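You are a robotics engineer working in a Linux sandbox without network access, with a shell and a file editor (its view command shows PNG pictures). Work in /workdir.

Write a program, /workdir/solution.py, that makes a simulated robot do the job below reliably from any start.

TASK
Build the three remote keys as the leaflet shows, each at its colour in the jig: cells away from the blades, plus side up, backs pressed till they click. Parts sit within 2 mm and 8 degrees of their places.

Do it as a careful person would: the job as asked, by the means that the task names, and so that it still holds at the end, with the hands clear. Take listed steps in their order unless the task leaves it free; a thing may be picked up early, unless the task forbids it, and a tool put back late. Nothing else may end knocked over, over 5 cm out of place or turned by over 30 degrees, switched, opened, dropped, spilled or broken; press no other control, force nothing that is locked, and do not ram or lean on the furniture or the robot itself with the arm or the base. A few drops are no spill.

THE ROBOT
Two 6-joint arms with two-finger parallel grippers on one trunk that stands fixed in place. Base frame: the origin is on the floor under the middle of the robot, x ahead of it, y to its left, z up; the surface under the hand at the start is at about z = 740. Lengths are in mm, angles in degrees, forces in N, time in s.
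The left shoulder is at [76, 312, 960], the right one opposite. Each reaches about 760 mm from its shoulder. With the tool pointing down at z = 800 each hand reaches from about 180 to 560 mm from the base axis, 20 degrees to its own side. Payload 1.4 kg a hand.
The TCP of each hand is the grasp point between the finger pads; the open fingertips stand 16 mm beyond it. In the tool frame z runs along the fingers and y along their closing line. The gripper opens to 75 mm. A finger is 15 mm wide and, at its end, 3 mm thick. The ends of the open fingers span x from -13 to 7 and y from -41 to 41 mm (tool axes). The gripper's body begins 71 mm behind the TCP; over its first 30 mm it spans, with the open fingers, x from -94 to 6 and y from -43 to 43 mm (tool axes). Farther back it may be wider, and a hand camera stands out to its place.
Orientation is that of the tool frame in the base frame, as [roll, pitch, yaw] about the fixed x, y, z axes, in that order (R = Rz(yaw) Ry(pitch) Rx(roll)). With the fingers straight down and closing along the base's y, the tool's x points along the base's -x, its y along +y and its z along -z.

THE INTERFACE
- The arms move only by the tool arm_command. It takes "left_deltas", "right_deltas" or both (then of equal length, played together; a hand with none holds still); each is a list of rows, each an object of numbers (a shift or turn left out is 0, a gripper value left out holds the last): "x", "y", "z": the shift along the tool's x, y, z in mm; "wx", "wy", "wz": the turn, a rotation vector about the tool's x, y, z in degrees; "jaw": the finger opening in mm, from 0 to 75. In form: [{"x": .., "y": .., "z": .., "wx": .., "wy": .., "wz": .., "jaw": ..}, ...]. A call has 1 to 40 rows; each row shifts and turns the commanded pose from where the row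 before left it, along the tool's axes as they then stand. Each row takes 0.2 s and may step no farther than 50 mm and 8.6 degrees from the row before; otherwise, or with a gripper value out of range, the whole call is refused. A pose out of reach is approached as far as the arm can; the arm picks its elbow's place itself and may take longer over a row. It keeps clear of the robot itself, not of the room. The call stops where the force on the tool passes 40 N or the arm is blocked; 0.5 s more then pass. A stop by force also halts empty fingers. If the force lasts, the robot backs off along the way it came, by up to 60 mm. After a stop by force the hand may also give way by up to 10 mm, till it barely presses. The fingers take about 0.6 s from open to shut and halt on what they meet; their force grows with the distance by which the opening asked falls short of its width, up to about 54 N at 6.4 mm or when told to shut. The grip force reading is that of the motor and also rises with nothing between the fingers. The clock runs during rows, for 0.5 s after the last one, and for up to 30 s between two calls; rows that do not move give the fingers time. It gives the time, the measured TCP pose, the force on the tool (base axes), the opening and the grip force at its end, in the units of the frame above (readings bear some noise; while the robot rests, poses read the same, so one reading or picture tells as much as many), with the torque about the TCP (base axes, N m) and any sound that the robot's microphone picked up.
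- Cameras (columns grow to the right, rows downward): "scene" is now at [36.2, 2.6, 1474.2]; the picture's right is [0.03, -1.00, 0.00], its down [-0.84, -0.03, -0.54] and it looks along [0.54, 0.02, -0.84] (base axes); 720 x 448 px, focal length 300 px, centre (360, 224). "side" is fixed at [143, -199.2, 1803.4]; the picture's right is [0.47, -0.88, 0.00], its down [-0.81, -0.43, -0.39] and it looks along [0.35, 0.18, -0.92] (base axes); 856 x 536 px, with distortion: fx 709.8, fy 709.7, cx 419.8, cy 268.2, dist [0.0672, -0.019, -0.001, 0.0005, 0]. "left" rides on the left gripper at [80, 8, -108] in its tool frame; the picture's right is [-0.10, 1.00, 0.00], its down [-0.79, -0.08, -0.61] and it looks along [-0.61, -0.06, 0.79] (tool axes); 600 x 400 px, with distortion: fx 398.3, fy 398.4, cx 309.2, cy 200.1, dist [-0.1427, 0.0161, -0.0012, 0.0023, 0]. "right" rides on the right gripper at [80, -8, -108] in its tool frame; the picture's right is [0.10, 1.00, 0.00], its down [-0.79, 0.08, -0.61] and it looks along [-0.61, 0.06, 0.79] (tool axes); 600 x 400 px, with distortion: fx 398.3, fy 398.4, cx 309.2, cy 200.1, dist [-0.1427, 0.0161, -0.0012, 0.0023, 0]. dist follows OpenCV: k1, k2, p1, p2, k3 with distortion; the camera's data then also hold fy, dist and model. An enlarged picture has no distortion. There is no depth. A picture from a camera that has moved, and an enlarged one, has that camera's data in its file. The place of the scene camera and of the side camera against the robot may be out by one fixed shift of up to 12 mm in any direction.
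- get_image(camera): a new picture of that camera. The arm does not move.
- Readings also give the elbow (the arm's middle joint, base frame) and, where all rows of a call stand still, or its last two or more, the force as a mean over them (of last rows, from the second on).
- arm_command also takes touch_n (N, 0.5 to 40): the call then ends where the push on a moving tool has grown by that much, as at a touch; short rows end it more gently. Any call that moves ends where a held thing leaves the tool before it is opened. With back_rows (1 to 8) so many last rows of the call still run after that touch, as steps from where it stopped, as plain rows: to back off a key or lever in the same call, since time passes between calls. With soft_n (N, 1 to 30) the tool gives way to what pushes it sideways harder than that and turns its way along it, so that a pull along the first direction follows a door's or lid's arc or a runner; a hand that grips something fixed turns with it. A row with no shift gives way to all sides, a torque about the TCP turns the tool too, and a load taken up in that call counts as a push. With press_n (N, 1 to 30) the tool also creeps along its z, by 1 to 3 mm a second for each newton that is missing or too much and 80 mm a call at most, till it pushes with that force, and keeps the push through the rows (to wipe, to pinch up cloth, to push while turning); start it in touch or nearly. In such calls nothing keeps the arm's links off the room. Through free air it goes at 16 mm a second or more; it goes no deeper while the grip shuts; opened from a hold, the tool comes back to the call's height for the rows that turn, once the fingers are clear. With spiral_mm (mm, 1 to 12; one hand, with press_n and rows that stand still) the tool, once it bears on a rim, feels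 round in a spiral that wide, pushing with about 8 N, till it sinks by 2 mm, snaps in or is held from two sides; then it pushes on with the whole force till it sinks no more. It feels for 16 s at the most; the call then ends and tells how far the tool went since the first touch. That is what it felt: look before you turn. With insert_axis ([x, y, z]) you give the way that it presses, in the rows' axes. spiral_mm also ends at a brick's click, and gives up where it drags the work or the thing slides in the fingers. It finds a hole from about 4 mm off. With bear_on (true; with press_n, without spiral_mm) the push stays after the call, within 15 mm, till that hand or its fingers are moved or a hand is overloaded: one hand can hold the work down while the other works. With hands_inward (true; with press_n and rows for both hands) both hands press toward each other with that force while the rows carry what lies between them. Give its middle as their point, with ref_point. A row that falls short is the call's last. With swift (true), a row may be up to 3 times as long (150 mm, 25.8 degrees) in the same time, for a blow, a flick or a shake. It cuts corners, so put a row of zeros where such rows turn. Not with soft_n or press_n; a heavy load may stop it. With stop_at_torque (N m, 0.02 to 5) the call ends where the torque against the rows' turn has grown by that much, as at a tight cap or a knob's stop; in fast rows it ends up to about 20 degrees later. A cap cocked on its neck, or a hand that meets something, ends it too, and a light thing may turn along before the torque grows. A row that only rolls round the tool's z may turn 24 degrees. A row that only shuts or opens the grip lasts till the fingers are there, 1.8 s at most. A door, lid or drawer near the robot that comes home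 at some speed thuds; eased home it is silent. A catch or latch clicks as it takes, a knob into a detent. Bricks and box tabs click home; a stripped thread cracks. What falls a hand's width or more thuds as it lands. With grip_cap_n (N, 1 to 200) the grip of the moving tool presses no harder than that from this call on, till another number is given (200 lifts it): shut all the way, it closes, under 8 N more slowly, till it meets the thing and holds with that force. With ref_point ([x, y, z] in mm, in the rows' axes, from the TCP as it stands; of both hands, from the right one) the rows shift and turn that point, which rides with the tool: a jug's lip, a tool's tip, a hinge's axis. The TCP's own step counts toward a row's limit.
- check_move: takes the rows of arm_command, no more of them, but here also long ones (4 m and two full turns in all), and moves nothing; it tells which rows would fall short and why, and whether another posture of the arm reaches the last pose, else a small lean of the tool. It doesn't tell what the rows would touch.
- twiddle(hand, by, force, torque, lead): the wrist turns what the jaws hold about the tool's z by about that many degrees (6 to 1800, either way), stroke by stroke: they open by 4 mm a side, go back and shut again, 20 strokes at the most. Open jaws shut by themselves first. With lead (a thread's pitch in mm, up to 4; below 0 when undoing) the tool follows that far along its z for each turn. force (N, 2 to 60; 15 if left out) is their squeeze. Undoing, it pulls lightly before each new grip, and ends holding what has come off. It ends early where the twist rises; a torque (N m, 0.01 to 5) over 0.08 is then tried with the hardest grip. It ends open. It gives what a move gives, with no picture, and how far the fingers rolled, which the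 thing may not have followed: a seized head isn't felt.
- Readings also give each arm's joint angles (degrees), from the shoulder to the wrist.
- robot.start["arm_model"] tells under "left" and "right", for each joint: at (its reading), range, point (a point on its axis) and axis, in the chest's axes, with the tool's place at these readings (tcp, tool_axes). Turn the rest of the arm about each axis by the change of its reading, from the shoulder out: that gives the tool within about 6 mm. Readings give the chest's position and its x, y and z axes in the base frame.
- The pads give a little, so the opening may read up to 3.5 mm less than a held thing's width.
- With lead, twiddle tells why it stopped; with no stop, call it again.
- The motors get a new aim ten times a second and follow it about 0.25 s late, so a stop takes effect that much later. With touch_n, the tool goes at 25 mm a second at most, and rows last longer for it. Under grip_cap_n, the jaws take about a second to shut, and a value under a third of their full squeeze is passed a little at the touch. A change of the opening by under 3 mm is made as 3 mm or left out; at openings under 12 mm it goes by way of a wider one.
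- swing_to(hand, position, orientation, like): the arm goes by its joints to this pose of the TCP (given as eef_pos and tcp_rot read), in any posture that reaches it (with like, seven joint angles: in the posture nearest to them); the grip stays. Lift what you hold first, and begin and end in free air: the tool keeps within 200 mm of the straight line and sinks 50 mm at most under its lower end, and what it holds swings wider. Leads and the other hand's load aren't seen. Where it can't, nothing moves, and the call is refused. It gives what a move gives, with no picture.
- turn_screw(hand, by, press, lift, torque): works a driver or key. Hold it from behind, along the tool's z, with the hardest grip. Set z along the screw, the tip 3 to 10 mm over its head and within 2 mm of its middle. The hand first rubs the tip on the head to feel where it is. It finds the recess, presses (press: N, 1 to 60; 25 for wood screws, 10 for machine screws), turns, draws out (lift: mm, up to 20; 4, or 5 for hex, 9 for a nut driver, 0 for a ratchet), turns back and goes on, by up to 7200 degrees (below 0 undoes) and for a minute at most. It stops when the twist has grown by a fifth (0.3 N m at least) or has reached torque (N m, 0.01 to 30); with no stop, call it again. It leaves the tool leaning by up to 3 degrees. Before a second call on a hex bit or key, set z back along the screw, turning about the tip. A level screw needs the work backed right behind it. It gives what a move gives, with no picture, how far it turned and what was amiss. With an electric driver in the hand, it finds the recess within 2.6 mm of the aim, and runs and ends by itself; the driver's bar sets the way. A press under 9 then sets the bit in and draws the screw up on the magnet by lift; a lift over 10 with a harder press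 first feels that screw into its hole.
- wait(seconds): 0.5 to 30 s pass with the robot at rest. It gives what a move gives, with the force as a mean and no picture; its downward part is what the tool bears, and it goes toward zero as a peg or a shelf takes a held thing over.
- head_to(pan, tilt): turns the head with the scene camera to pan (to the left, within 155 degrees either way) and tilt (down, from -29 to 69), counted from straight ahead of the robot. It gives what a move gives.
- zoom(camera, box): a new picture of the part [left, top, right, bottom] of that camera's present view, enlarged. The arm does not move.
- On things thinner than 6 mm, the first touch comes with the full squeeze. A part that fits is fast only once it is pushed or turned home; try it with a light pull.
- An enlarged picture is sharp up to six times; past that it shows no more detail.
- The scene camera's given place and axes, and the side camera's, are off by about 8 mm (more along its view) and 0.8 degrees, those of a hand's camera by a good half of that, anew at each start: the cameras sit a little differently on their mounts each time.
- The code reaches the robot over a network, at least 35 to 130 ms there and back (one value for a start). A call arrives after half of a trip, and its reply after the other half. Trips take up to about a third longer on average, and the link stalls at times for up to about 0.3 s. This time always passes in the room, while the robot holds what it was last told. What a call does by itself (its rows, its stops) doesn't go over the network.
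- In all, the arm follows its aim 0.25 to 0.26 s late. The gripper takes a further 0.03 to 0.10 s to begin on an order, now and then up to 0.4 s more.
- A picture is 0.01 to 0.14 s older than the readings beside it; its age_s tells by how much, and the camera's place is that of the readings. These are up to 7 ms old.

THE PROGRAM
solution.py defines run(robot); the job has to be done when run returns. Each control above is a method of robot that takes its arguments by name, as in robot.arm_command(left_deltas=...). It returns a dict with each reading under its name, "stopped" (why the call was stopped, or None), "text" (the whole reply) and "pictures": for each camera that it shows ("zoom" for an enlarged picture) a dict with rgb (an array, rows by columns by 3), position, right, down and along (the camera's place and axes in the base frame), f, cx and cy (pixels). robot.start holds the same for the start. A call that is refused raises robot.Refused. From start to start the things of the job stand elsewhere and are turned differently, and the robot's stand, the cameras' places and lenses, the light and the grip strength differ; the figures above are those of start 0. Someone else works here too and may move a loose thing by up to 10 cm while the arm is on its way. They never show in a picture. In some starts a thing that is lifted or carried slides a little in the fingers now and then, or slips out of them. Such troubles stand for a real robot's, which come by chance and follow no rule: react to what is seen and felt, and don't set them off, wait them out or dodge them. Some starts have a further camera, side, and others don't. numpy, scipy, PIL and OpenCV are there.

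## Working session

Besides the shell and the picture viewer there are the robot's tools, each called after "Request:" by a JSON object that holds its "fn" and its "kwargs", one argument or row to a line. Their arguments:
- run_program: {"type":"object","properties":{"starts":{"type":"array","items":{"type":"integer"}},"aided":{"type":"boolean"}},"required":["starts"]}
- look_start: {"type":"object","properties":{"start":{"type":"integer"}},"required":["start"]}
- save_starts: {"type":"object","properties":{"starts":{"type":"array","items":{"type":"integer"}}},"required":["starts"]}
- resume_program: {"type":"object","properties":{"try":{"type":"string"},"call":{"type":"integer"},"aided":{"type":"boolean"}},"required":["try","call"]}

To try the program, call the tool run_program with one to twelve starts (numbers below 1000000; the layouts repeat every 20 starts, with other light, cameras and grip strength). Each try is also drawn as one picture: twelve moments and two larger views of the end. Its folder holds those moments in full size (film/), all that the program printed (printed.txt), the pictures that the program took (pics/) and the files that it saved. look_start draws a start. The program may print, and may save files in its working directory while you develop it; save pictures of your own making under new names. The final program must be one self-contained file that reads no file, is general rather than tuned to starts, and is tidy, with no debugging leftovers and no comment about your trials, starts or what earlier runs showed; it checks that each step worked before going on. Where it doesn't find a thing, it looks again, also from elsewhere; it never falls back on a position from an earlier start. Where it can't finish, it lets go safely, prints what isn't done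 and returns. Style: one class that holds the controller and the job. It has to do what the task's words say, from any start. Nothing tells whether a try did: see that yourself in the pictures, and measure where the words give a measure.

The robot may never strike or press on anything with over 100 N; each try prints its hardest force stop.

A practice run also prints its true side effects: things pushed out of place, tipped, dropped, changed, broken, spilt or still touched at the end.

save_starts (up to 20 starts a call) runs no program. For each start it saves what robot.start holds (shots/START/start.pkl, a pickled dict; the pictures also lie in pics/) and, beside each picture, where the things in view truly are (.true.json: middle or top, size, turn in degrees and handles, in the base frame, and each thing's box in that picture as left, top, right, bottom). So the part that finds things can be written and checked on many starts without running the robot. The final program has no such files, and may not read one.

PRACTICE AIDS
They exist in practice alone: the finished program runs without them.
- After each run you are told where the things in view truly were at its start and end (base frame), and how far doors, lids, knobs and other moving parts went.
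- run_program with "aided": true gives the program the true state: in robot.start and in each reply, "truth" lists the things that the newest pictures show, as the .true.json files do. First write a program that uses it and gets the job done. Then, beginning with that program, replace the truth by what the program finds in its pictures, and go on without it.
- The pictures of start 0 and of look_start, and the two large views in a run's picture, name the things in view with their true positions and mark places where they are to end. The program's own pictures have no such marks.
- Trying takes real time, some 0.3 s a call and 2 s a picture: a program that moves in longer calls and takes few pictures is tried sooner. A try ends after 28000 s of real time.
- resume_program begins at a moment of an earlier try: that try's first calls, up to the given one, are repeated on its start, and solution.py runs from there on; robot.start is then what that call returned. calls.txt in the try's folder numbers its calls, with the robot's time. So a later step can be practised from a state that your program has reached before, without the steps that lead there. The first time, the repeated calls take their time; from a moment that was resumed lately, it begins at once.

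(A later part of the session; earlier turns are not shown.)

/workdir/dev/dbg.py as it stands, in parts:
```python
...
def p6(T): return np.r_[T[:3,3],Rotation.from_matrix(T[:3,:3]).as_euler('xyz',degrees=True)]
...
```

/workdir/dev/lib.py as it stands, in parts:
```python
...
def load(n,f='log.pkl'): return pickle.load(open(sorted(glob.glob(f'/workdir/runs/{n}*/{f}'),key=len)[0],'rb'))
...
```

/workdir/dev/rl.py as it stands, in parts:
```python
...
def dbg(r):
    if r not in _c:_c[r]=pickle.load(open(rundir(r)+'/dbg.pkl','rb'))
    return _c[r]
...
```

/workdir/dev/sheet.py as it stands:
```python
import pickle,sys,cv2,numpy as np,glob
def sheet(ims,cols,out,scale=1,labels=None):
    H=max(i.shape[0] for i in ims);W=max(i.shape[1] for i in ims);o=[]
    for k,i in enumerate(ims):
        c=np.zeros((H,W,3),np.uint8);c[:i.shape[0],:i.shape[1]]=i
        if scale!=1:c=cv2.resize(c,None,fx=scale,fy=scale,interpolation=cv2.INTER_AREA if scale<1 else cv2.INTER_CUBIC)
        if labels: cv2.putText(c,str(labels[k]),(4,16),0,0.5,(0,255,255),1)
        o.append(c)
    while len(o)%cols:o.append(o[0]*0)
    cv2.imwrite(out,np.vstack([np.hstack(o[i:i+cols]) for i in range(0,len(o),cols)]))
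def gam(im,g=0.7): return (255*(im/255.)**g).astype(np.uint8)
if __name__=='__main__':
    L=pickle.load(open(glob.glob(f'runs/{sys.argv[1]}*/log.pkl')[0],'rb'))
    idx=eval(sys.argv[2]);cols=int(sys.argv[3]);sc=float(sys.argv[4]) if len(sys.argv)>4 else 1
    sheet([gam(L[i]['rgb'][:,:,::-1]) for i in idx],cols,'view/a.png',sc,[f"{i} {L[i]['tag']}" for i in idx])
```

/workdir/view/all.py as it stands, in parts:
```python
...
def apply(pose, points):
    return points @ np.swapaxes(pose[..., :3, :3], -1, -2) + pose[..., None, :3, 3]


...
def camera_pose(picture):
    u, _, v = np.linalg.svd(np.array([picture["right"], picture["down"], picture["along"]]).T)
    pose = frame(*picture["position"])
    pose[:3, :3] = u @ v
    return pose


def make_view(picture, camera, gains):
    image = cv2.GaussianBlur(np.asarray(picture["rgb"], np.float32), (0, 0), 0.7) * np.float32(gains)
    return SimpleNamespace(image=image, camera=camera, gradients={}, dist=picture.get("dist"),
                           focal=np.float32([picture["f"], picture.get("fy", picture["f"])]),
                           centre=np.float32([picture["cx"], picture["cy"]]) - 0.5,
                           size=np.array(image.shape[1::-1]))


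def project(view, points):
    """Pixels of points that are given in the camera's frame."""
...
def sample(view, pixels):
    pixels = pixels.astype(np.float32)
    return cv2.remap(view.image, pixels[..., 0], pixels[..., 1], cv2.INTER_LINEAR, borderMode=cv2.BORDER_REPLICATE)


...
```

```bash
cd /workdir; cat src/h_job.py
```

```text
    # ------------------------------------------------------------ handling the parts

    def pick(self, part, seat):
        """Picks the part up. Returns the arm, and the turn by which it can go straight to its seat."""
        for _ in range(4):
            _, arm, grasp, turn = self.plan(part, seat)
            if arm is None:
                arm = self.nearest_arm(top_of(part))
                self.view_from(arm, top_of(part))
                self.look(arm, part)
                self.drag(part)
                continue
            self.travel(arm, above(frame(z=5) @ part.pose @ grasp.pose), max(grasp.opening, 45))
            before = part.pose
            self.look(arm, part)
            if norm(offset(before, part.pose)) < 12:
                break
        else:
            raise Trouble(f"a {part.kind} can't be gripped where it lies")
        self.glide(arm, [frame(z=15) @ part.pose @ grasp.pose], 10, grasp.opening)
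        self.look(arm, part)
        side = min((grasp.opening - grasp.width) / 4, 1.2)
        self.servo(arm, frame(z=8) @ part.pose @ grasp.pose, [1.5, 1.5, 2, 2, 2, 2])
        self.look(arm, part)
        if norm(offset(before, part.pose)) > 20:
            raise Trouble(f"a {part.kind} has moved")
        for slack in (1, 1.3, 1.6):
            if not self.servo(arm, part.pose @ grasp.pose, slack * np.array([side, side, 0.6, 1.2, 2, 2]), calls=12):
                break
            self.look(arm, part)
        tool, arm.width = self.tool(arm), grasp.width
        self.set_jaw(arm, grasp.width - (5.5 if part.kind == "board" else 3.5))
        if not self.holds(arm):
            part.spread = FREE
            self.set_jaw(arm, grasp.opening + 3)
            raise Trouble(f"the fingers have missed a {part.kind}")
        middle = inv(tool) @ part.pose @ [GRIPS[part.kind][0], 0, 0, 1]
        arm.part, arm.hold = part, frame(y=-middle[1]) @ inv(tool) @ part.pose
        self.rise(arm)
        self.look(arm)
        return arm, turn

    def bring(self, arm, colour, place, tolerance, rounds, calls):
        """Moves the held part to that place against its seat, till a new picture finds it there."""
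        for i in range(rounds):
            goal = self.seat_of(arm.part.kind, colour) @ place @ inv(arm.hold)
            if not self.servo(arm, goal, (1 + 0.15 * i) * np.array(tolerance), arm.hold[:, 3], calls):
                break
            self.look(arm, colour=colour)

    def tuck_in(self, arm, colour, turn):
        """Dips one corner of the held part into its seat, and draws it against the walls there."""
        m, shallow = MIRROR[arm.hand], arm.part.kind == "back"
        lean = 0.9 if shallow else 1.3
        slant = frame(roll=2 * lean * m, pitch=-lean) @ frame(yaw=turn)
        self.bring(arm, colour, frame(0.9, 0.9 * m, MOUTH + 3.5) @ slant, [0.8, 0.8, 1.5, 1, 0.7, 0.6], 4, 12)
        self.bring(arm, colour, frame(0.9, 0.9 * m, MOUTH) @ slant, [1.5, 1.5, 1.3, 2, 2, 2], 1, 3)
        seat, point = self.seat_of(arm.part.kind, colour), arm.hold[:, 3]
        corner, place = seat @ frame(-1.8, -1.8 * m, 1.2), inv(seat) @ self.tool(arm) @ point
        for pull in np.arange(0.5, 3, 0.4):
            self.push(arm, seat[:3, :3] @ [-pull, -m * pull, -3], point, corner @ slant @ inv(arm.hold))
            before, place = place, inv(seat) @ self.tool(arm) @ point
            short, still = max(place[0], m * place[1]), norm(place - before) < 0.4
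            if (still and pull > 1.5 and short < 0) if shallow else place[2] < 2 and (still or short < -0.5):
                break
        self.log("tucked %.1f" % pull, fm(place[:3]))
        if shallow:
            self.push(arm, seat[:3, :3] @ [-1, -m, -5], point, corner @ frame(yaw=turn) @ inv(arm.hold))

    def press(self, arm):
        """Presses the held back down, harder and harder till it clicks."""
        self.set_jaw(arm, arm.width - 8)
        for force in range(8, 41, 3):
            if self.clicked or norm(self.reading[arm.hand + "_ft_force"]) > 34:
                break
            self.push(arm, [0, 0, -force], arm.hold[:, 3])
        self.log("pressed", force - 3, fm(self.reading[arm.hand + "_ft_force"]))

    def snap_on(self, arm, colour, turn):
        """Sets the held back on its shell and presses it home, anew if there is no click."""
        self.clicked = False
        for _ in range(4):
            self.tuck_in(arm, colour, turn)
            self.press(arm)
            self.push(arm, [0, 0, -2], arm.hold[:, 3])
            self.look(arm)
            if self.clicked:
                return
            self.glide(arm, [frame(z=12) @ self.tool(arm)], 6)
            self.look(arm, colour=colour)
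        raise Trouble(f"the {colour} back doesn't click")

    def let_go(self, arm, gap):
        part, arm.part = arm.part, None
        part.pose, part.spread = self.tool(arm) @ arm.hold, FREE
        self.set_jaw(arm, arm.width + gap)
        self.rise(arm)

    def set_down(self, arm, seat):
        """Lays the held part flat on a free place in front of the jig, to be gripped anew."""
        part, options = arm.part, []
        taken = [other.last if other.pose is None else top_of(other) for other in self.parts if other is not part]
        for y in np.arange(-150, 151, 50):
            spot = (self.jig.pose @ [-160 if part.kind == "shell" else -135, y - self.jig.pose[1, 3], 0, 1])[:2]
            if all(norm(spot - place[:2]) > 95 for place in taken if place is not None):
                for turn in range(-180, 180, 15):
                    wrong = {"cell": 0, "back": 90 - abs(abs(turn) - 90)}.get(part.kind, abs(turn))
                    flat = frame(*spot, TABLE, yaw=heading(seat) + turn) @ inv(arm.hold)
                    for lean in (0, -12, 12, -24, 24):
                        tool = flat @ frame(z=16, pitch=lean) @ frame(z=-16)
                        options.append((0.3 * wrong + 2 * abs(lean) + 0.1 * abs(y - 0.5 * seat[1, 3]), tool))
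        best = np.inf, None
        for cost, tool in sorted(options, key=lambda option: option[0]):
            cost += 0.5 * self.strain(arm, tool) if cost < best[0] else 0
            cost += self.crowding(frame(z=5) @ tool, arm.width, part) if cost < best[0] else 0
            best = min(best, (cost, tool), key=lambda option: option[0])
        if best[1] is None:
            raise Trouble("there is no place to set a part down")
        goal = best[1] @ arm.hold
        self.travel(arm, above(frame(z=10) @ best[1]))
        for height, tolerance in ((12, [4, 4, 3, 3, 3, 4]), (0, [4, 4, 0.8, 1.5, 1.5, 4])):
            self.look(arm)
            tool = goal @ inv(arm.hold)
            rim = np.array(outline(*part.shape.size[:3], 0, "white"))[:, :3]
            tips = np.array([(x, y * arm.width / 2, 16) for x in (-5.2, 5.2) for y in (-1, 1)])
            lowest = np.vstack([apply(goal, rim), apply(tool, tips)])[:, 2].min()
            self.servo(arm, frame(z=TABLE + height - lowest) @ tool, tolerance, arm.hold[:, 3], 6)
        self.let_go(arm, 8)
        self.look(arm, part)

    def seat_of(self, kind, colour):
        """The pose that a part has in the finished key."""
        built = self.built[colour]
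        if kind == "shell":
            return self.nests[colour]
        if kind == "cell":
            return built["board"].pose @ frame(HOLDER_X, 0, BOARD_TOP)
        return built["shell"].pose @ frame(z=SHELL_FLOOR if kind == "board" else SHELL_RIM - BACK_LIP)

    def fetch(self, part, colour):
        """Gets the part into a hand that can take it to its seat, and takes it above that."""
        for _ in range(4):
            seat = self.seat_of(part.kind, colour)
            arm, turn = self.pick(part, seat)
            if turn is not None:
                self.travel(arm, above(frame(z=10) @ seat @ frame(yaw=turn) @ inv(arm.hold), CARRY_HEIGHT + 5))
                return arm, turn
            self.set_down(arm, seat)
        raise Trouble(f"no grasp takes a {part.kind} to its place")

    def insert(self, arm, colour, turn):
        """Puts the held part into its seat and lets it go."""
        part = arm.part
        self.look(arm, colour=colour)
        self.glide(arm, [self.seat_of(part.kind, colour) @ frame(z=MOUTH + 10, yaw=turn) @ inv(arm.hold)], 10)
        self.look(arm, colour=colour)
        if part.kind == "cell":
            self.bring(arm, colour, frame(z=MOUTH + 2.9, yaw=turn), [0.35, 0.35, 1.3, 4, 4, 10], 5, 10)
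        else:
            (self.snap_on if part.kind == "back" else self.tuck_in)(arm, colour, turn)
            self.push(arm, [0, 0, -0.5], arm.hold[:, 3])
        self.let_go(arm, RELEASE_GAPS[part.kind])

    def misfit(self, part, colour):
        """Shift and turn of a part against its seat."""
        step = inv(self.seat_of(part.kind, colour)) @ part.pose
        period = {"cell": 0.001, "back": 180}.get(part.kind, 360)
        return np.r_[step[:3, 3], (heading(step) + period / 2) % period - period / 2]

    def at_seat(self, part, colour):
        return np.all(abs(self.misfit(part, colour)) < [6, 6, 6, 6])

    def view_from(self, arm, place, turn=0.0):
        """Takes the open hand to where its camera looks down on a place, turned aside by that angle."""
        yaw = bearing(arm.hand, place) + turn
        poses = [above(pointing_down(*place[:2], JIG_TOP, yaw, tilt) @ frame(back), CARRY_HEIGHT + 5)
                 for tilt in range(0, 50, 8) for back in (10, 45)]
        pose = min(poses, key=lambda pose: self.strain(arm, pose))
        if self.strain(arm, pose) < np.inf:
            self.travel(arm, pose, 75)

    def seated(self, arm, part, colour, lean):
        """Looks for a part at its seat, and tells whether it lies in it, leaning no more than that."""
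        self.view_from(arm, self.seat_of(part.kind, colour)[:3, 3])
        part.spread = FREE
        view = self.look(arm, colour=colour)
        seat, others = self.seat_of(part.kind, colour), [other for other in view.others if other is not part]
        flat, free = SimpleNamespace(**vars(part)), SimpleNamespace(**vars(part))
        draws = self.rng.normal(size=(4000, 6))
        share = match(view, flat, others, seat @ twist(draws[:300] * SEATED), SEATED, 2, 2)
        free_share = match(view, free, others, seat @ frame(z=1.5) @ twist(draws * ASKEW), ASKEW, 2, 4)
        self.log("SEATED?", part.kind, fm([*self.misfit(free, colour), slope(free.pose)]), "flat", fm(self.misfit(flat, colour)[[0, 1, 3]]), "%.2f %.2f" % (share, free_share))
        level = share > free_share - 0.02 or (slope(free.pose) < lean and share > free_share - 0.35)
        if level and share > GOOD_MATCH and np.all(abs(self.misfit(flat, colour)) < [PLAY[part.kind] + 0.7] * 3 + [3]):
            part.pose, part.spread = flat.pose, FLAT
            return True
        if free_share > GOOD_MATCH:
            part.pose, part.spread = free.pose, SEEN
        else:
            self.look(arm, part)
        return False

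    def touch_pose(self, arm, spot):
        """The easiest pose in which the lowest edge of the shut fingers rests on a spot."""
        return min((pointing_down(*spot[:3], bearing(arm.hand, spot), tilt) @ frame(-5.2, 0, -TIP[2])
                    for tilt in range(8, 49, 4)), key=lambda pose: self.strain(arm, pose))

    def touch(self, arm, spot):
        """Sets the shut fingers lightly on a spot, and returns their point of touch."""
        tool = self.touch_pose(arm, spot)
        point = inv(tool) @ spot
        self.travel(arm, above(frame(z=10) @ tool), 0)
        self.glide(arm, [frame(z=14) @ tool], 10)
        self.look(arm)
        self.servo(arm, frame(z=3) @ tool, [1.2, 1.2, 1.2, 3, 3, 5], point, 12)
        self.push(arm, [0, 0, -1], point, tool)
        self.push(arm, [0, 0, -4], point)
        return point

    def rub(self, arm, point, way):
        """Draws the touching fingers that way, pulling harder while they stick."""
        along, start, pull = way / norm(way), self.tool(arm), 1.0
        gone = 0
        while gone < norm(way) and pull < 5:
            goal = frame(*along * (gone + np.clip((norm(way) - gone) / 3, 1, 6))) @ start
            self.push(arm, pull * along - [0, 0, 4], point, goal)
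            before, gone = gone, ((self.tool(arm) - start) @ point)[:3] @ along
            pull += 0.4 * (gone < before + 1)

    def drag(self, part):
        """Slides a part that can't be gripped where it lies toward a place where it can."""
        pose, options = part.pose, []
        rim = np.array(outline(*part.shape.size[:3], 2.5, "white"))[:, :3]
        others = [thing for thing in self.things() if thing is not part]
        overlap = max(max(depth_inside(other, apply(pose, rim)).max() for other in others), 0)
        for angle in range(0, 360, 45):
            for distance in (12, 25, 38, 50):
                way = (frame(yaw=angle) @ frame(distance))[:3, 3]
                part.pose = frame(*way) @ pose
                if any(depth_inside(other, apply(part.pose, rim)).max() > overlap + 0.5 for other in others):
                    break
                options.append((min(self.plan(part, None)[0], 500 + part.pose[0, 3]) + 0.3 * distance, way))
        part.pose = pose
        way = min(options, key=lambda option: option[0], default=(0, np.array([-10, 0, 0])))[1]
        ahead = np.clip(way @ pose[:3, 0], -20, 20) * (part.kind == "back")
        spot = pose @ frame(ahead) @ [*part.shape.touch, 1]
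        arm = self.nearest_arm(spot)
        self.rub(arm, self.touch(arm, spot), way)
        self.push(arm, [0, 0, 0])
        self.lose(part)
        part.last = part.last + way
        if not self.search(part, False):
            raise Trouble(f"a {part.kind} was lost in dragging")

    def nudge(self, arm, part, colour, astray, force):
        """Rubs a part that has stuck on the rim of its seat toward that seat, and presses it down."""
        gap = (self.seat_of(part.kind, colour) - part.pose)[:2, 3]
        way = np.r_[gap + 10 * part.pose[:2, 2], 0] + 1e-6
        point = self.touch(arm, part.pose @ [*part.shape.touch, 1])
        if astray:
            self.rub(arm, point, way / norm(way) * (norm(gap) + (1 if part.kind == "cell" else 4)))
        self.push(arm, [0, 0, -force], point)
        self.log("rubbed", fm((inv(self.seat_of(part.kind, colour)) @ self.tool(arm) @ point)[:3]))
        self.push(arm, [0, 0, 0])

    def nearest_arm(self, place):
        return self.arms["left" if place[1] > 0 else "right"]

    def prepare(self):
        self.note(self.robot.head_to(pan=0, tilt=57))
        self.survey()
        for arm in self.arms.values():
            self.calibrate(arm)

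    def loose_parts(self):
        placed = [id(part) for key in self.built.values() for part in key.values()]
        return [part for part in self.parts if id(part) not in placed]

    def choose(self, kind, colour):
        """The loose part for this seat that is there already, or easiest to take there."""
        fitting = [part for part in self.loose_parts()
                   if part.kind == kind and (kind in ("board", "cell") or part.tint == colour)]
        for part in fitting:
            if part.pose is None:
                self.search(part, all(other.pose is None for other in fitting))
        known, seat = [part for part in fitting if part.pose is not None], self.seat_of(kind, colour)
        if not known:
            raise Trouble(f"a {kind} is nowhere to be seen")
        return min(known, key=lambda part: 0 if self.at_seat(part, colour) else self.plan(part, seat)[0])

    def search(self, part, everywhere):
        """Looks for a part from near by with the hands' cameras: where it is likely, then all over the work top."""
        likely = self.fixtures[1 if part.kind in ("shell", "cell") else 2].pose @ [60, 0, 0, 1]
        likely = likely[:2] if part.last is None else part.last[:2]
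        places = [(fixture.pose @ [x, 0, 0, 1])[:2] for x in (60, -60, 160) for fixture in self.fixtures if everywhere]
        places.sort(key=lambda place: norm(place - likely))
        for place, turn in [(likely, turn) for turn in (0, 50, -50)] + [(place, 0) for place in places]:
            arm = self.nearest_arm(place)
            self.view_from(arm, place, turn + self.rng.uniform(-15, 15))
            view = self.look(arm)
            if self.find(view, part, view.others):
                return True
        return False

    def clear_way(self, part, colour):
        """Moves other loose parts off the part's seat, and from where the fingers go beside it."""
        points = np.vstack([part.shape.edges[:, :3], np.array(outline(50, 56, 0, 3, "white"))[:, :3]])
        points = np.vstack([apply(self.seat_of(part.kind, colour) @ frame(z=z), points) for z in (0, 3, 6)])
        for other in self.loose_parts():
            if other is not part and other.pose is not None and depth_inside(other, points).max() > -2.5:
                arm, _ = self.pick(other, None)
                self.set_down(arm, self.jig.pose @ frame(y=-400 * MIRROR[arm.hand]))

    def settle(self, arm, part, colour):
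        """Works on a part at its seat till it is seen to lie in it. A cell is pressed in any case."""
        small = part.kind == "cell"
        for nudges in range(5):
            sits = self.seated(arm, part, colour, 3 + 0.7 * nudges if small else 1.5)
            if sits and (nudges or not small):
                self.built[colour][part.kind] = part
                return True
            if nudges == 4 or not self.at_seat(part, colour):
                return False
            self.nudge(arm, part, colour, not sits, 11 + 4 * nudges if small else 6)

    def fit_part(self, kind, colour):
        """Puts a part of this kind into the key. Once the back has clicked, the key counts as one shell."""
        part = self.choose(kind, colour)
        if kind != "back" and self.at_seat(part, colour) and self.settle(self.nearest_arm(top_of(part)), part, colour):
            return
        self.clear_way(part, colour)
        arm, turn = self.fetch(part, colour)
        self.insert(arm, colour, turn)
        if kind == "back":
            key, self.built[colour] = self.built[colour], {}
            self.parts = [other for other in self.parts if id(other) not in map(id, (key["board"], key["cell"], part))]
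            self.closed.add(colour)
            part = key["shell"]
            part.shape = key_shape(colour)
        if not self.settle(arm, part, colour):
            raise Trouble(f"the {part.kind} of the {colour} key doesn't go home")

    def recover(self):
        """Gets the hands empty after a step went wrong, and looks where everything is."""
        for arm in self.arms.values():
            if arm.part and not self.holds(arm):
                self.lose(arm.part)
                arm.part.last[2] = JIG_TOP + SHELL_RIM
                arm.part = None
            if arm.part:
                self.set_down(arm, self.jig.pose)
        self.survey()

    def open_steps(self):
        return [(kind, colour) for kind in ORDER for colour in COLOURS
                if kind not in self.built[colour] and (kind == "shell" or colour not in self.closed)]

    def attempt(self, action, *arguments):
        """Runs an action, and tells whether it went through."""
        try:
            action(*arguments)
        except (Trouble, self.robot.Refused) as trouble:
            print(f"{action.__name__}: {trouble}")
            return False
        return True

    def build(self):
        failures, given_up = dict.fromkeys(self.open_steps(), 0), set()
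        ready = any(self.attempt(self.prepare) for _ in range(3))
        while ready and (steps := [step for step in self.open_steps() if step[1] not in given_up]):
            if not self.attempt(self.fit_part, *steps[0]):
                failures[steps[0]] += 1
                if failures[steps[0]] == PATIENCE:
                    given_up.add(steps[0][1])
                ready = any(self.attempt(self.recover) for _ in range(PATIENCE))
            elif steps[0][0] not in dict(self.open_steps()):
                self.attempt(self.survey)
        for arm in self.arms.values():
            self.attempt(self.park, arm)
        for kind, colour in self.open_steps():
            print(f"not done: the {kind} of the {colour} key")
```

```bash
cd /workdir; ls dev; cat dev/ed.py dev/mk.py; cat dev/m1.py; echo ------; cat dev/m2.py; echo -----; cat dev/sm; ls; ls runs 2>/dev/null | tail
```

```text
base.py
bl.py
calib1.pkl
calib1.py
calib2.py
calib_core.py
cl.py
dbg.py
e1.py
e2.py
e3.py
e4.py
e5.py
e6.py
e7.py
e8.py
e9.py
ed.py
kin.py
kin0.py
lg
lib.py
m1.py
m2.py
mk.py
ov.py
ov2.py
rl.py
sheet.py
sm
t.py
t1.py
t2.py
t3.py
t4.py
t5.py
tr.py
util.py
x.py
x1.py
zz.py
import glob
def rep(a,b,n=1):
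    hits=[f for f in sorted(glob.glob('/workdir/src/*.py')) if a in open(f).read()]
    assert sum(open(f).read().count(a) for f in hits)==n,(a[:60],hits)
    for f in hits:
        s=open(f).read();open(f,'w').write(s.replace(a,b))
def put(name,text):
    "replace a function or method"
    import re
    for f in sorted(glob.glob('/workdir/src/*.py')):
        s=open(f).read();m=re.search(r'^( *)def '+name+r'\(',s,re.M)
        if m:
            ind=len(m.group(1));e=re.search(r'\n\n+(?= {0,%d}\S)'%ind,s[m.start():]);end=m.start()+e.start() if e else len(s.rstrip('\n'))
            open(f,'w').write(s[:m.start()]+text.strip('\n')+s[end:] if text.strip() else s[:m.start()].rstrip('\n')+s[end:]);return
    raise KeyError(name)
def add(f,text): 
    f=glob.glob(f'/workdir/src/{f}_*.py')[0];s=open(f).read();open(f,'w').write(s.rstrip('\n')+'\n\n'+text.strip('\n')+'\n\n')
# usage: mk.py MAIN [RUN CALL]  -> builds solution.py with the debugging harness (and a saved state)
import sys,glob,pickle,base64,zlib
s=''.join(open(f).read() for f in sorted(glob.glob('/workdir/src/[a-y]_*.py')))+open('/workdir/dev/dbg.py').read()+open(f'/workdir/dev/{sys.argv[1]}.py').read()
if len(sys.argv)>2:
    d=pickle.load(open(glob.glob(f'/workdir/runs/{sys.argv[2]}*/dbg.pkl')[0],'rb'))
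    n=int(sys.argv[3]);d=d['states'][n] if n in d['states'] else d['looks'][n]['state']
    s+=f'\nN0={sys.argv[-1]}\nimport base64,zlib\nSTATE=zlib.decompress(base64.b64decode({base64.b64encode(zlib.compress(d))!r}))\n'
compile(s,'s','exec');open('/workdir/solution.py','w').write(s)
def main(k):
    k.build()
------
def main(k):
    k.restore(STATE);k.prepare=lambda:None;k.build()
-----
#!/usr/bin/env python3
# compact story of runs: only what is unusual
import sys,re,glob
for r in [x for a in sys.argv[1:] for x in sorted(glob.glob(f'/workdir/runs/{a}' if 'start' in a else f'/workdir/runs/{a}_*'))]:
    o='== '+r.split('/')[-1]
    for l in open(r+'/log.txt'):
        w=l.split()
        if len(w)<2:continue
        if w[1]=='FIT_PART':o+=f' |{w[0]} {w[2][:2]}{w[3][0].upper()}'
        elif w[1]=='SEATED?':
            v=[float(x) for x in re.findall(r'-?\d+\.\d+',l)]
            if v[-2]<.75 or v[-2]<v[-1]-.06 or max(map(abs,v[5:7]))>1.15 or v[4]>3.5:o+=f' ({w[0]} sl{v[4]} xy{v[5]},{v[6]} {v[-2]}/{v[-1]})'
        elif w[1] in('SET_DOWN','NUDGE','SEARCH','DRAG','TURN_OVER'):o+=' '+{'SET_DOWN':'SD','NUDGE':'N'}.get(w[1],w[1])
        elif w[1]=='pressed':o+=' P'+w[2]
        elif w[1]=='tucked' and float(w[2])>2.2:o+=f' T{w[0]}:'+''.join(w[2:3])+' '.join(w[3:])
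        elif w[1]=='SOUND' and 'snap' not in l:o+=f' {w[0]}:'+w[3]
        elif w[1]=='TROUBLE' and w[2] in('fit_part','recover'):o+=f' !{w[0]} '+re.sub('stopped in row.*held thing.*','SLIP',' '.join(w[3:]))[:70]
        elif 'Error' in l:o+=l
    print(o,'END',w[0])
dev
pics
runs
shots
solution.py
src
start0
view
024_start17
025_start17
026_start1
026_start2
026_start9
027_start9
028_start10
028_start4
028_start5
028_start6
```

```bash
cd /workdir; cat dev/rl.py dev/ov2.py dev/zz.py; cat dev/lg; cat dev/dbg*.py 2>/dev/null | head -120
```

```text
# replay helpers: rebuild the state at a look of a run
from lib import *
exec(open('/workdir/dev/dbg.py').read().split('def _wrap')[0].replace("open('log.txt','w')","open('/dev/null','w')"))
np.set_printoptions(precision=2,suppress=True,linewidth=170)
_c={}
def rundir(r): return sorted(glob.glob(f'/workdir/runs/{r}*'),key=len)[0]
def dbg(r):
    if r not in _c:_c[r]=pickle.load(open(rundir(r)+'/dbg.pkl','rb'))
    return _c[r]
def at(r,n):
    L=dbg(r)['looks'][n];d=pickle.loads(L['state']);pic={**L['cam'],'rgb':cv2.imread(f'{rundir(r)}/r{n:04d}.png')[:,:,::-1]}
    k=KeyBuilder(NS(start=d['reading'],get_image=lambda camera:{'pictures':{camera:pic}}));Debug.restore(k,L['state'])
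    return k,k.arms[L['hand']],pic,[k.all[i] for i in L['parts']]
def topdown(view,pose,z,w,h,s=12):
    x,y=np.meshgrid(np.arange(-w,w,1/s),np.arange(h,-h,-1/s));return np.clip(sample(view,project(view,apply(inv(view.camera)@pose,np.stack([x,y,0*x+z],-1))))[:,:,::-1],0,255)
# ov2.py cols mode RUN expr RUN expr ...
import sys,glob,cv2
from sheet import *
cols=int(sys.argv[1]);mode=sys.argv[2];ims=[];lab=[]
for r,e in zip(sys.argv[3::2],sys.argv[4::2]):
    r=sorted(glob.glob(f'/workdir/runs/{r}*'),key=len)[0];A=sorted(int(f[-8:-4]) for f in glob.glob(r+'/o[0-9]*.jpg'))
    def B(a,b): return [n for n in A if a<=n<=b]
    for n in eval(e):
        lab.append(n)
        if mode=='z': ims.append(gam(cv2.resize(cv2.imread(f'{r}/r{n:04d}.png')[50:250,205:405],None,fx=1.75,fy=1.75,interpolation=cv2.INTER_CUBIC)));continue
        im=cv2.imread(f'{r}/o{n:04d}.jpg');ims.append(im[30:390,230:690] if mode=='o' else im[70:370,300:620] if mode=='s' else cv2.resize(im,(600,400),interpolation=cv2.INTER_AREA))
sheet(ims,cols,'/workdir/view/a.png',1,lab)
# zz.py cols radius kind colour RUN n n n ... : crops round a seat
from rl import *
cols,rad=int(sys.argv[1]),int(sys.argv[2]);ims=[];lab=[]
for a in sys.argv[3:]:
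    r,kind,colour,ns=a.split(':')
    for n in map(int,ns.split(',')):
        k,arm,pic,P=at(r,n);v=make_view(pic,dbg(r)['looks'][n]['tool']@arm.mount,1)
        T=k.all[int(colour)].pose if colour.isdigit() else k.seat_of(kind,colour)
        u=project(v,apply(inv(v.camera)@T,np.array([[0,0,3.]])))[0]
        im=cv2.getRectSubPix(np.ascontiguousarray(pic['rgb'][:,:,::-1]),(2*rad,2*rad),tuple(map(float,u.round())))
        ims.append(gam(cv2.resize(im,(280,280),interpolation=cv2.INTER_CUBIC)));lab.append(n)
sheet(ims,cols,'/workdir/view/a.png',1,lab)
#!/bin/bash
# lg RUN FROM TO [grep]
awk -v a=$2 -v b=$3 '$1+0>=a && $1+0<=b' /workdir/runs/$1*/log.txt | grep "${4:-.}" | sed 's/  */ /g; s/-0\.0 /0 /g; s/ 0\.0 / 0 /g' | cut -c1-170

import pickle,os,time,traceback
np.set_printoptions(precision=1,suppress=True,linewidth=200)
def p6(T): return np.r_[T[:3,3],Rotation.from_matrix(T[:3,:3]).as_euler('xyz',degrees=True)]
def fm(v): return '['+' '.join('%.1f'%x for x in v)+']'
def draw(im,view,things,others,sc=1):
    for t in things:
        e=seen_edges(view,t,others)
        if not len(e):continue
        u,n=project_edges(view,inv(view.camera)@t.pose,e);gp,s=edge_gaps(view,u,n,e,2)
        for a,b,k in zip((u+.5)*sc-.5,n,(abs(gp)<.8)&(s>3)):
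            d=b[::-1]*[1,-1]*1.3;cv2.line(im,tuple(((a-d)*16).astype(int)),tuple(((a+d)*16).astype(int)),(0,255,255) if k else (255,0,255),1,cv2.LINE_AA,4)
class Spy:
    def __init__(s,r): s.r=r;s.start=r.start;s.Refused=r.Refused;s.n=globals().get('N0',0);s.pic=None;s.truth=None;s.calls=[];s.f=open('log.txt','w');s.depth=0
    def log(s,*a): print(s.n,' '*s.depth,*a,file=s.f,flush=True)
    def __getattr__(s,name):
        def f(**k):
            s.n+=1;r=getattr(s.r,name)(**k)
            if r.get('pictures'): s.pic=list(r['pictures'].values())[0];s.truth=r.get('truth')
            if 'time' in r and 'left_eef_pos' in r: s.calls.append((s.n,{a:b for a,b in r.items() if a not in('pictures','truth')},{h:a.aim.copy() for h,a in s.k.arms.items()}))
            if r.get('stopped'): s.log('STOPPED',r['stopped'])
            for l in r['text'].split('\n'):
                if any(w in l.lower() for w in('sound','click','thud','heard')): s.log('SOUND',l,[a for a in r if 'left' not in a and 'right' not in a])
            return r
        return f
class Debug(KeyBuilder):
    def __init__(s,robot):
        super().__init__(Spy(robot));s.robot.k=s;s.log=s.robot.log;s.all=list(s.parts);s.looks={};s.states={};s.heads={}
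    def state(s):
        return pickle.dumps(dict(gains=s.gains,head=s.head,fix=[f.pose for f in s.fixtures],nests=s.nests,parts=[(p.pose,[n for n in('FIXED','FLAT','FREE','LEANING','SEEN') if globals()[n] is p.spread]+[p.last]) for p in s.all],closed=s.closed,kept=[s.ix(p) for p in s.parts],
          built={c:{k:s.ix(p) for k,p in b.items()} for c,b in s.built.items()},arms={h:{**vars(a),'part':s.ix(a.part)} for h,a in s.arms.items()},reading={a:b for a,b in s.reading.items() if a not in('pictures','truth','text','arm_model')}))
    def ix(s,p): return None if p is None else [q is p for q in s.all].index(True)
    def restore(s,b):
        s.all=list(s.parts);d=pickle.loads(b);s.gains=d.get('gains',s.gains);s.head=d['head'];s.nests=d['nests'];s.fixtures=[SimpleNamespace(shape=f,pose=p,spread=FIXED) for f,p in zip([jig_shape(list(s.nests)),tray_shape(LEFT_POSTS),tray_shape(RIGHT_POSTS)],d['fix'])];s.jig=s.fixtures[0]
        for p,(T,n) in zip(s.parts,d['parts']):p.pose=T;p.spread=globals()[n[0]];p.last=n[1] if len(n)>1 else None
        s.built={c:{k:s.parts[i] for k,i in b.items()} for c,b in d['built'].items()};s.reading=d['reading']
        for h,a in d['arms'].items(): vars(s.arms[h]).update(a);s.arms[h].part=None if a['part'] is None else s.parts[a['part']]
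        s.closed=d.get('closed',set());s.parts=[s.all[i] for i in d.get('kept',range(12))]
        for c in s.closed:s.all[COLOURS.index(c)].shape=key_shape(c)
    def head_view(s,*a):
        v=super().head_view(*a);cv2.imwrite(f'h{s.robot.n:04d}.png',v.image[:,:,::-1].round().astype(np.uint8))
        s.heads[s.robot.n]=dict(state=s.state() if s.nests else None,view={a:b for a,b in vars(v).items() if a not in('image','gradients')},truth=s.robot.truth);return v
    def locate_hand(s,arm,picture):
        T=s.tool(arm);v=super().locate_hand(arm,picture);s.lv=v;v.jump=offset(T,s.tool(arm));return v
    def look(s,arm,part=None,colour=None):
        parts=[part] if part else [];ot=[]
        st=s.state();s.lv=None;s.held_view=None;n=s.robot.n+1
        try: return super().look(arm,part,colour)
        finally:
            p=s.robot.pic;v=s.lv;im=cv2.resize((255*(p['rgb'][:,:,::-1]/255.)**.7).astype(np.uint8),None,fx=1.5,fy=1.5,interpolation=cv2.INTER_CUBIC);o='look '+arm.hand[0]
            s.looks[n]=dict(state=st,hand=arm.hand,parts=[s.ix(q) for q in parts],colour=colour,cam={a:b for a,b in p.items() if a!='rgb'},q=s.joints(arm),tool=s.tool(arm),share=getattr(v,'share',None),truth=s.robot.truth)
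            cv2.imwrite(f'r{n:04d}.png',p['rgb'][:,:,::-1])
            if v is not None:
                ot=s.things()+[s.gripper(arm,s.tool(arm))];draw(im,v,[t for t in s.things() if t is not arm.part],ot,1.5)
                o+=' cam %.2f/%d/%d'%getattr(v,'share',(0,0,0))+' jump %.1f %.1f'%(norm(v.jump[:3]),norm(v.jump[3:]))
            if s.held_view:
                hv,h,f=s.held_view;draw(im,hv,[h],f,1.5);o+=' held %.2f '%hv.share+fm(p6(frame(pitch=180)@h.pose))+(' at '+fm(p6(arm.part.pose)) if arm.part and arm.part.pose is not None else '')
            for q in parts if v else []: o+=f' {q.kind} '+('LOST' if q.pose is None else '%.2f '%agreement(v,q,ot)[0]+fm(p6(q.pose))+('F' if q.spread is FLAT else ''))
            s.log(o);cv2.imwrite(f'o{n:04d}.jpg',im,[1,88])
    def servo(s,arm,goal,tolerance,point=TIP,*a,**k):
        n=super().servo(arm,goal,tolerance,point,*a,**k);T=s.tool(arm)
        s.log('servo',n,'left',fm(np.r_[((T-goal)@point)[:3],Rotation.from_matrix(T[:3,:3]@goal[:3,:3].T).as_rotvec(degrees=True)]),'F',fm(s.reading[arm.hand+'_ft_force']));return n
    def set_jaw(s,arm,o):
        super().set_jaw(arm,o);s.log('jaw %.1f'%o,s.reading[arm.hand+'_opening'],s.reading[arm.hand+'_gripper_force'])
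    def plan(s,part,seat,*a):
        t=time.time();r=super().plan(part,seat,*a)
        if r[1]: T=part.pose@r[2].pose;s.log('plan %.0f'%r[0],r[1].hand,'turn',r[3],'tool',fm(p6(T@frame(pitch=180))),'w',r[2].width,'%.1fs'%(time.time()-t))
        return r
    def finish(s):
        pickle.dump(dict(heads=s.heads,looks=s.looks,states=s.states,calls=s.robot.calls),open('dbg.pkl','wb'))
def _wrap(name):
    def f(s,*a,**k):
        if s.nests: s.states.setdefault(s.robot.n,s.state())
        s.log(name.upper(),*[getattr(x,'hand',None) or (f'{x.kind}{s.ix(x)}' if hasattr(x,'kind') else x if isinstance(x,(str,int)) else '') for x in a]);s.robot.depth+=1
        try: return getattr(KeyBuilder,name)(s,*a,**k)
        except Trouble as e: s.log('TROUBLE',name,e);raise
        finally:
            s.robot.depth-=1
            if s.nests: s.states[s.robot.n]=s.state()
    f.__name__=name;setattr(Debug,name,f)
for _n in('pick','set_down','insert','survey','calibrate','snap_on','tuck_in','nudge','fit_part','recover','let_go','turn_over','drag','search'):
    if hasattr(KeyBuilder,_n):_wrap(_n)
def run(robot):
    k=Debug(robot)
    try: main(k)
    except Exception: print(traceback.format_exc()[-700:]);k.log(traceback.format_exc())
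    finally: k.finish()
```

```bash
cd /workdir; dev/lg 028_start6 335 470 | cut -c1-150 | head -70; grep -h " jaw " runs/028_start[456]/log.txt runs/026_*/log.txt | awk '{print $3,$4,$5}' | sort -n | awk '{a[$1]=a[$1]" "$2"/"$3} END{for(k in a)print k":"a[k]}' | sort -n | cut -c1-220
```

```text
337 servo 4 left [0.5 -0.1 0.2 -0.1 -0.2 -0.1] F [-0.5 0.1 -0.6]
340 rubbed [-0.4 -0.9 2.5]
344 look l cam 0.85/870/1 jump 0.8 0.1
344 SEATED? cell [-0.7 -0.1 0 0.0 2.6] flat [-0.7 0 -0.0] 0.96 0.97
344 FIT_PART cell blue
344 plan 103 left turn None tool [563.4 222.4 769.6 -0.4 -3.4 -81.2] w 20 0.1s
344 PICK cell11 
344 plan 103 left turn None tool [563.4 222.4 769.6 -0.4 -3.4 -81.2] w 20 0.1s
346 look l cam 0.60/149/2 jump 1.5 0.8 cell 0.51 [564.6 227.3 754.2 3.5 53.2 -64.0]
346 plan 102 left turn None tool [565.9 222.8 768.2 2.1 -1.7 -66.9] w 20 0.1s
348 look l cam 0.71/295/1 jump 1.1 0.2 cell LOST
348 TROUBLE pick a cell is not where it was
348 TROUBLE fit_part a cell is not where it was
348 RECOVER
348 SURVEY
358 FIT_PART cell blue
358 plan 104 left turn None tool [564.6 220.5 767.7 6.2 0.9 -67.6] w 20 0.1s
358 PICK cell11 
358 plan 104 left turn None tool [564.6 220.5 767.7 6.2 0.9 -67.6] w 20 0.1s
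360 look l cam 0.67/260/2 jump 2.6 0.4 cell 0.57 [563.7 225.9 754.0 -2.8 51.1 -76.0]
362 look l cam 0.60/91/2 jump 0.6 0.2 cell 0.61 [564.0 226.3 754.2 -2.7 51.2 -76.0]
363 servo 1 left [0.9 -0.4 1.0 -0.1 0.1 0.1] F [-1.5 0.3 1.7]
364 look l cam 0.68/75/2 jump 1.1 0.5 cell 0.66 [563.8 226.7 754.3 -3.6 50.5 -75.9]
369 servo 5 left [0.9 -0.5 0.3 -0.2 -0.1 0.1] F [1.4 0.2 -0.4]
370 look l cam 0.60/75/2 jump 0.2 0.2 cell LOST
370 TROUBLE pick a cell is not where it was
370 TROUBLE fit_part a cell is not where it was
370 RECOVER
370 SURVEY
381 FIT_PART cell blue
381 PICK cell11 
383 look l cam 0.10/40/2 jump 1.7 0.3 cell LOST
383 TROUBLE pick a cell is not where it was
383 TROUBLE fit_part a cell is not where it was
383 RECOVER
383 SURVEY
393 FIT_PART cell blue
393 PICK cell11 
395 look l cam 0.05/40/2 jump 0 0.0 cell LOST
395 TROUBLE pick a cell is not where it was
395 TROUBLE fit_part a cell is not where it was
395 RECOVER
395 SURVEY
405 FIT_PART back red
405 plan 113 right turn 0 tool [694.7 -284.7 759.1 0 -40.0 -25.5] w 38 0.0s
405 PICK back6 
405 plan 113 right turn 0 tool [694.7 -284.7 759.1 0 -40.0 -25.5] w 38 0.0s
407 look r cam 0.87/72/1 jump 0.8 0.8 back 0.87 [700.2 -287.4 740.0 0 0 -25.5]F
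409 look r cam 0.77/71/1 jump 1.1 0.2 back 0.78 [700.5 -287.5 740.0 0 0 -25.5]F
416 servo 7 left [0.3 -0.4 1.5 0.1 -0.2 -0.0] F [3.3 1.9 0.7]
417 look r cam 0.82/71/1 jump 0.7 0.1 back 0.79 [700.6 -287.6 740.0 0 0 -25.5]F
419 servo 2 left [-0.8 -0.4 -0.6 -0.1 0.2 0.2] F [-11.7 -0.9 0.8]
420 look r cam 0.81/71/1 jump 0.6 0.1 back 0.77 [700.7 -287.5 740.0 0 0 -25.6]F
421 servo 1 left [-0.5 0.8 -0.6 0.1 0.1 0.3] F [-7.2 -1.3 0.6]
422 look r cam 0.82/71/1 jump 0.8 0.1 back 0.77 [700.8 -287.2 740.0 0 0 -25.6]F
422 servo 0 left [-0.7 -0.1 -0.2 0.1 0.2 0.3] F [-7.2 -1.3 0.6]
423 jaw 34.5 37.1 25.2
425 look r cam 0.00/0/0 jump 0.4 0.3 held 0.83 [-7.0 0 -18.7 -0.2 39.5 -0.3] at [680.1 -279.3 789.1 -0.5 -0.4 -25.4]
426 INSERT right red 0
427 look r cam 0.79/722/1 jump 1.8 0.7 held 0.87 [-7.0 -0.1 -18.7 -0.3 39.7 -0.2] at [464.4 60.6 793.8 -0.3 -0.5 2.1]
429 look r cam 0.74/512/1 jump 0.8 0.1 held 0.82 [-7.0 -0.1 -18.7 -0.3 39.5 -0.2] at [470.9 57.3 766.1 -0.7 0.4 1.8]
429 SNAP_ON right red 0
429 TUCK_IN right red 0
435 servo 6 left [-0.6 -0.6 0 0 0 -0.1] F [2.4 3.3 -2.9]
436 look r cam 0.71/483/1 jump 0.2 0.1 held 0.81 [-7.0 -0.1 -18.7 -0.3 39.5 -0.2] at [476.5 60.1 764.5 1.9 -0.8 1.9]
436 servo 0 left [-0.7 -0.5 -0.2 0.1 0.1 -0.1] F [2.4 3.3 -2.9]
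437 servo 1 left [-0.8 -0.4 0.5 0.1 0.2 -0.0] F [0.2 -1.1 1.3]
438 look r cam 0.72/456/1 jump 0.3 0 held 0.82 [-7.0 -0.1 -18.7 -0.3 39.5 -0.2] at [476.6 60.1 761.7 1.9 -0.8 1.9]
445 tucked 2.9 [-1.9 -1.2 0.6]
447 jaw 30.0 37.1 51.7
16.5: 18.4/14.3 18.4/14.4 18.4/19.3 18.4/19.8 18.4/20.4 18.5/14.9 18.5/15.4 18.5/15.5 18.6/12.1 18.6/15.2 18.6/19.2 18.7/13.4 18.7/15.5 18.7/19.5 18.7/20.2 18.7/20.5 18.7/20.7 18.8/13.8 18.8/14.6 18.8/24.4 18.9/15.1 18.9
19.3: 23.0/31.2 23.0/35.2 23.1/27.0 23.1/31.8 23.1/32.1 23.2/39.8 23.2/41.3 23.3/31.2 23.4/24.7 23.4/30.7 23.7/41.9 23.7/51.0 23.8/30.8 23.8/31.1 23.8/32.7 23.8/41.0 23.9/29.9 23.9/30.5
23.0: 22.3/0.1 22.3/0.1 22.4/0.0 22.6/0.0 22.6/0.0 22.6/0.1 22.6/0.1 22.7/0.0 22.7/0.1 22.8/0.1 22.8/0.3 22.9/0.0 22.9/0.1 23.3/0.2 23.4/0.0 23.5/0.1
26.3: 25.7/0.1 25.8/0.0 25.9/0.0 26.0/0.0 26.1/0.2 26.2/0.0 26.2/0.0 26.2/0.1 26.2/0.1 26.3/0.1 26.3/0.1 26.3/0.1 26.4/0.1 26.6/0.0 26.7/0.1 26.9/0.0 26.9/0.1
28.0: 26.8/0.0 27.3/0.1 27.4/0.1 27.7/0.1 28.3/0.1 28.5/0.0
30.0: 36.7/50.2 36.9/50.8 36.9/51.2 36.9/52.9 37.0/47.9 37.0/47.9 37.0/48.9 37.0/50.4 37.0/53.2 37.1/49.5 37.1/51.3 37.1/51.7 37.1/53.1 37.2/52.3
34.5: 37.0/19.8 37.0/23.7 37.0/24.4 37.0/25.5 37.0/29.0 37.0/29.3 37.0/29.7 37.1/17.1 37.1/19.8 37.1/20.0 37.1/20.2 37.1/24.7 37.1/25.2 37.1/25.3 37.1/25.7 37.2/14.2 37.2/14.4 37.2/19.1 37.2/19.5 37.2/25.1 37.2/25.3 37.2
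46.0: 46.0/0.2 46.2/0.0 46.4/0.0 46.4/0.0
50.0: 49.9/0.1 49.9/0.1 49.9/0.1 49.9/0.1 49.9/0.1 49.9/0.1 49.9/0.1 49.9/0.1 49.9/0.2 50.0/0.0 50.0/0.0 50.0/0.0 50.0/0.0 50.0/0.0 50.0/0.1 50.0/0.1 50.0/0.1 50.0/0.1 50.1/0.0 50.1/0.0 50.1/0.0 50.1/0.0 50.1/0.1 50.2/0.
60.0: 66.6/50.0 66.6/50.9 67.0/53.2
64.5: 67.3/19.8 67.3/20.9
80.0: 74.9/0.0 75.0/0.0
```

```bash
cd /workdir; cat dev/lib.py | head -40; ls shots | head -30; ls shots/6 shots/6/pics; python3 - <<'E'
import json,glob
for s in range(20):
    f=glob.glob(f'/workdir/shots/{s}/pics/*scene*.true.json')[0]
    d=json.load(open(f))
    if s==6: print(json.dumps(d)[:900])
E
```

```text
import sys,glob,pickle,time,json
sys.path.insert(0,'/workdir/dev')
from sheet import sheet,gam
_s=''.join(open(_f).read() for _f in sorted(glob.glob('/workdir/src/[a-y]_*.py')));open('/workdir/view/all.py','w').write(_s);exec(compile(_s,'/workdir/view/all.py','exec'))
np.set_printoptions(precision=2,suppress=True,linewidth=170)
NS=SimpleNamespace
def load(n,f='log.pkl'): return pickle.load(open(sorted(glob.glob(f'/workdir/runs/{n}*/{f}'),key=len)[0],'rb'))
def overlay(view,things,others=None,sc=1,box=None,g=.7):
    im=gam(np.clip(view.image[:,:,::-1],0,255),g);o=np.zeros(2)
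    if box is not None:
        box=[int(max(b,0)) for b in box];im=im[box[1]:box[3],box[0]:box[2]];o=np.array(box[:2])
    im=cv2.resize(im,None,fx=sc,fy=sc,interpolation=cv2.INTER_CUBIC)
    for t in things:
        e=seen_edges(view,t,things if others is None else others)
        if not len(e):continue
        u,n=project_edges(view,inv(view.camera)@t.pose,e);gp,s=edge_gaps(view,u,n,e,2)
        for a,b,k in zip((u-o+.5)*sc-.5,n,(abs(gp)<.8)&(s>3)):
            d=b[::-1]*[1,-1]*(1+sc*.7);cv2.line(im,tuple(((a-d)*16).astype(int)),tuple(((a+d)*16).astype(int)),(0,255,255) if k else (255,0,255),1,cv2.LINE_AA,4)
    return im
def around(view,t,r,sc,things=None,others=None):
    u=project(view,apply(inv(view.camera)@t.pose,np.array([[0,0,4.]])))[0];return overlay(view,[t] if things is None else things,others,sc,[u[0]-r,u[1]-r,u[0]+r,u[1]+r])
def p6(T): return np.r_[T[:3,3],Rotation.from_matrix(T[:3,:3]).as_euler('xyz',degrees=True)]
0
1
10
11
12
13
14
15
16
17
18
19
2
3
4
5
6
7
8
9
shots/6:
pics
start.pkl

shots/6/pics:
000_left.json
000_left.png
000_left.true.json
000_right.json
000_right.png
000_right.true.json
000_scene.json
000_scene.png
000_scene.true.json
000_side.json
000_side.png
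000_side.true.json
{"time_s": 0.0, "things": [{"name": "key shell", "centre": [443.0, 243.0, 759.0], "size": [38.0, 108.0, 8.0], "yaw": -90.0, "tilt": 0, "foot_top_z": [755.0, 763.0], "box": [294, 178, 316, 215]}, {"name": "circuit board", "centre": [473.0, -191.0, 759.0], "size": [31.0, 61.0, 7.0], "yaw": -91.0, "tilt": 0, "foot_top_z": [755.0, 762.0], "box": [474, 204, 488, 227]}, {"name": "coin cell", "centre": [544.0, 304.0, 757.0], "size": [20.0, 20.0, 3.0], "yaw": -80.0, "tilt": 0, "foot_top_z": [755.0, 758.0], "box": [292, 158, 300, 165]}, {"name": "key shell", "centre": [465.0, 175.0, 759.0], "size": [38.0, 108.0, 8.0], "yaw": -82.0, "tilt": 0, "foot_top_z": [755.0, 763.0], "box": [326, 175, 343, 212]}, {"name": "circuit board", "centre": [465.0, -248.0, 759.0], "size": [31.0, 61.0, 7.0], "yaw": -98.0, "tilt": 0, "foot_top_z": [755.0, 762.0], "box": [497, 210, 513, 234]}, {"name": "coin cell", "cen
```

```bash
cd /workdir; python3 - <<'E'
import json,glob
for s in range(20):
    d=json.load(open(f'/workdir/shots/{s}/pics/000_scene.true.json'))['things']
    o=f'{s}: '
    for t in d:
        if 'jig' in t['name']: o+=f"JIG{[int(v) for v in t['centre'][:2]]}{int(t['yaw'])} "
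    for t in d:
        if t['name']=='coin cell' and (t['tilt'] or t['centre'][2]!=757): o+=f"c{[int(v) for v in t['centre']]}t{t['tilt']} "
    for t in d:
        if 'back' in t['name'] and (t['tilt'] or t['centre'][2]<750): o+=f"b{[int(v) for v in t['centre']]}t{t['tilt']} "
    print(o)
print({t['name'] for t in d})
E
```

```text
0: c[533, 247, 748]t0 b[642, -376, 748]t10 b[625, -183, 748]t7 
1: c[572, 281, 748]t0 c[575, 240, 748]t0 c[591, 178, 753]t38 b[568, -407, 744]t0 b[668, -314, 744]t0 
2: c[575, 270, 748]t0 c[570, 172, 754]t43 b[575, -387, 747]t6 
3: c[531, 365, 752]t29 c[536, 270, 748]t0 b[607, -364, 744]t0 b[662, -119, 744]t0 b[645, -234, 748]t7 
4: c[549, 364, 754]t43 b[704, -185, 744]t0 b[623, -65, 748]t9 
5: c[585, 252, 754]t39 c[578, 183, 748]t0 c[573, 131, 754]t43 b[583, -138, 751]t12 
6: c[550, 238, 755]t56 b[692, -272, 744]t0 b[544, -120, 753]t21 
7: c[551, 170, 748]t0 c[547, 96, 748]t0 c[545, 56, 748]t0 b[549, -521, 744]t0 b[581, -323, 748]t9 b[577, -430, 748]t8 
8: c[587, 275, 752]t29 b[420, -362, 744]t0 b[651, -192, 744]t0 
9: c[583, 181, 752]t28 c[576, 135, 748]t0 c[586, 71, 748]t0 b[485, -513, 744]t0 b[710, -426, 744]t0 
10: c[634, 103, 748]t0 c[633, 42, 748]t0 b[708, -447, 744]t0 
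11: c[555, 220, 748]t0 b[573, -439, 744]t0 b[601, -161, 747]t12 b[707, -283, 744]t0 
12: c[592, 184, 754]t50 c[582, 129, 748]t0 b[688, -320, 744]t0 
13: c[570, 204, 748]t0 c[574, 115, 748]t0 b[655, -307, 744]t0 b[580, -182, 754]t18 
14: c[574, 275, 748]t0 c[584, 178, 748]t0 b[714, -273, 744]t0 b[617, -19, 744]t0 
15: c[554, 324, 748]t0 c[536, 264, 748]t0 b[493, -366, 744]t0 
16: c[561, 285, 752]t30 c[564, 234, 748]t0 c[559, 170, 748]t0 b[676, -300, 744]t0 b[628, -32, 744]t0 
17: c[586, 196, 748]t0 b[591, -425, 744]t0 
18: c[572, 295, 753]t33 c[575, 197, 748]t0 b[559, -419, 744]t0 b[675, -300, 744]t0 
19: c[545, 263, 755]t52 c[541, 214, 748]t0 b[686, -222, 744]t0 b[619, -132, 747]t12 
{'key shell', 'key back', 'coin cell', 'circuit board'}
```

```bash
cd /workdir/dev; export OMP_NUM_THREADS=1; cat > x.py <<'E'
from rl import *
for n in (383,395): print(p6(dbg('028_start6')['looks'][n]['tool']))
ims=[]
for s in (0,3,6,7,9,10,14,16):
    st=pickle.load(open(f'/workdir/shots/{s}/start.pkl','rb'));p=st['pictures']['scene']
    v=make_view(p,camera_pose(p),1)
    y,x=np.meshgrid(np.arange(850,-850,-2.5),np.arange(1000,150,-2.5))
    im=gam(np.clip(sample(v,project(v,apply(inv(v.camera),np.stack([x,y,0*x+740],-1))))[:,:,::-1],0,255)).copy()
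    for yy in range(-800,801,200): cv2.line(im,(int((850-yy)/2.5),0),(int((850-yy)/2.5),8),(0,255,255));cv2.putText(im,str(yy),(int((850-yy)/2.5)-10,20),0,.3,(0,255,255))
    for xx in range(200,1000,200): cv2.line(im,(0,int((1000-xx)/2.5)),(8,int((1000-xx)/2.5)),(0,255,255));cv2.putText(im,str(xx),(10,int((1000-xx)/2.5)),0,.3,(0,255,255))
    ims.append(im)
sheet(ims,2,'/workdir/view/a.png',1,[0,3,6,7,9,10,14,16])
E
python3 x.py
```

```text
[684.21  80.44 808.64 179.91  48.04 160.26]
[683.97  77.94 809.36 179.77  47.81 160.13]
```

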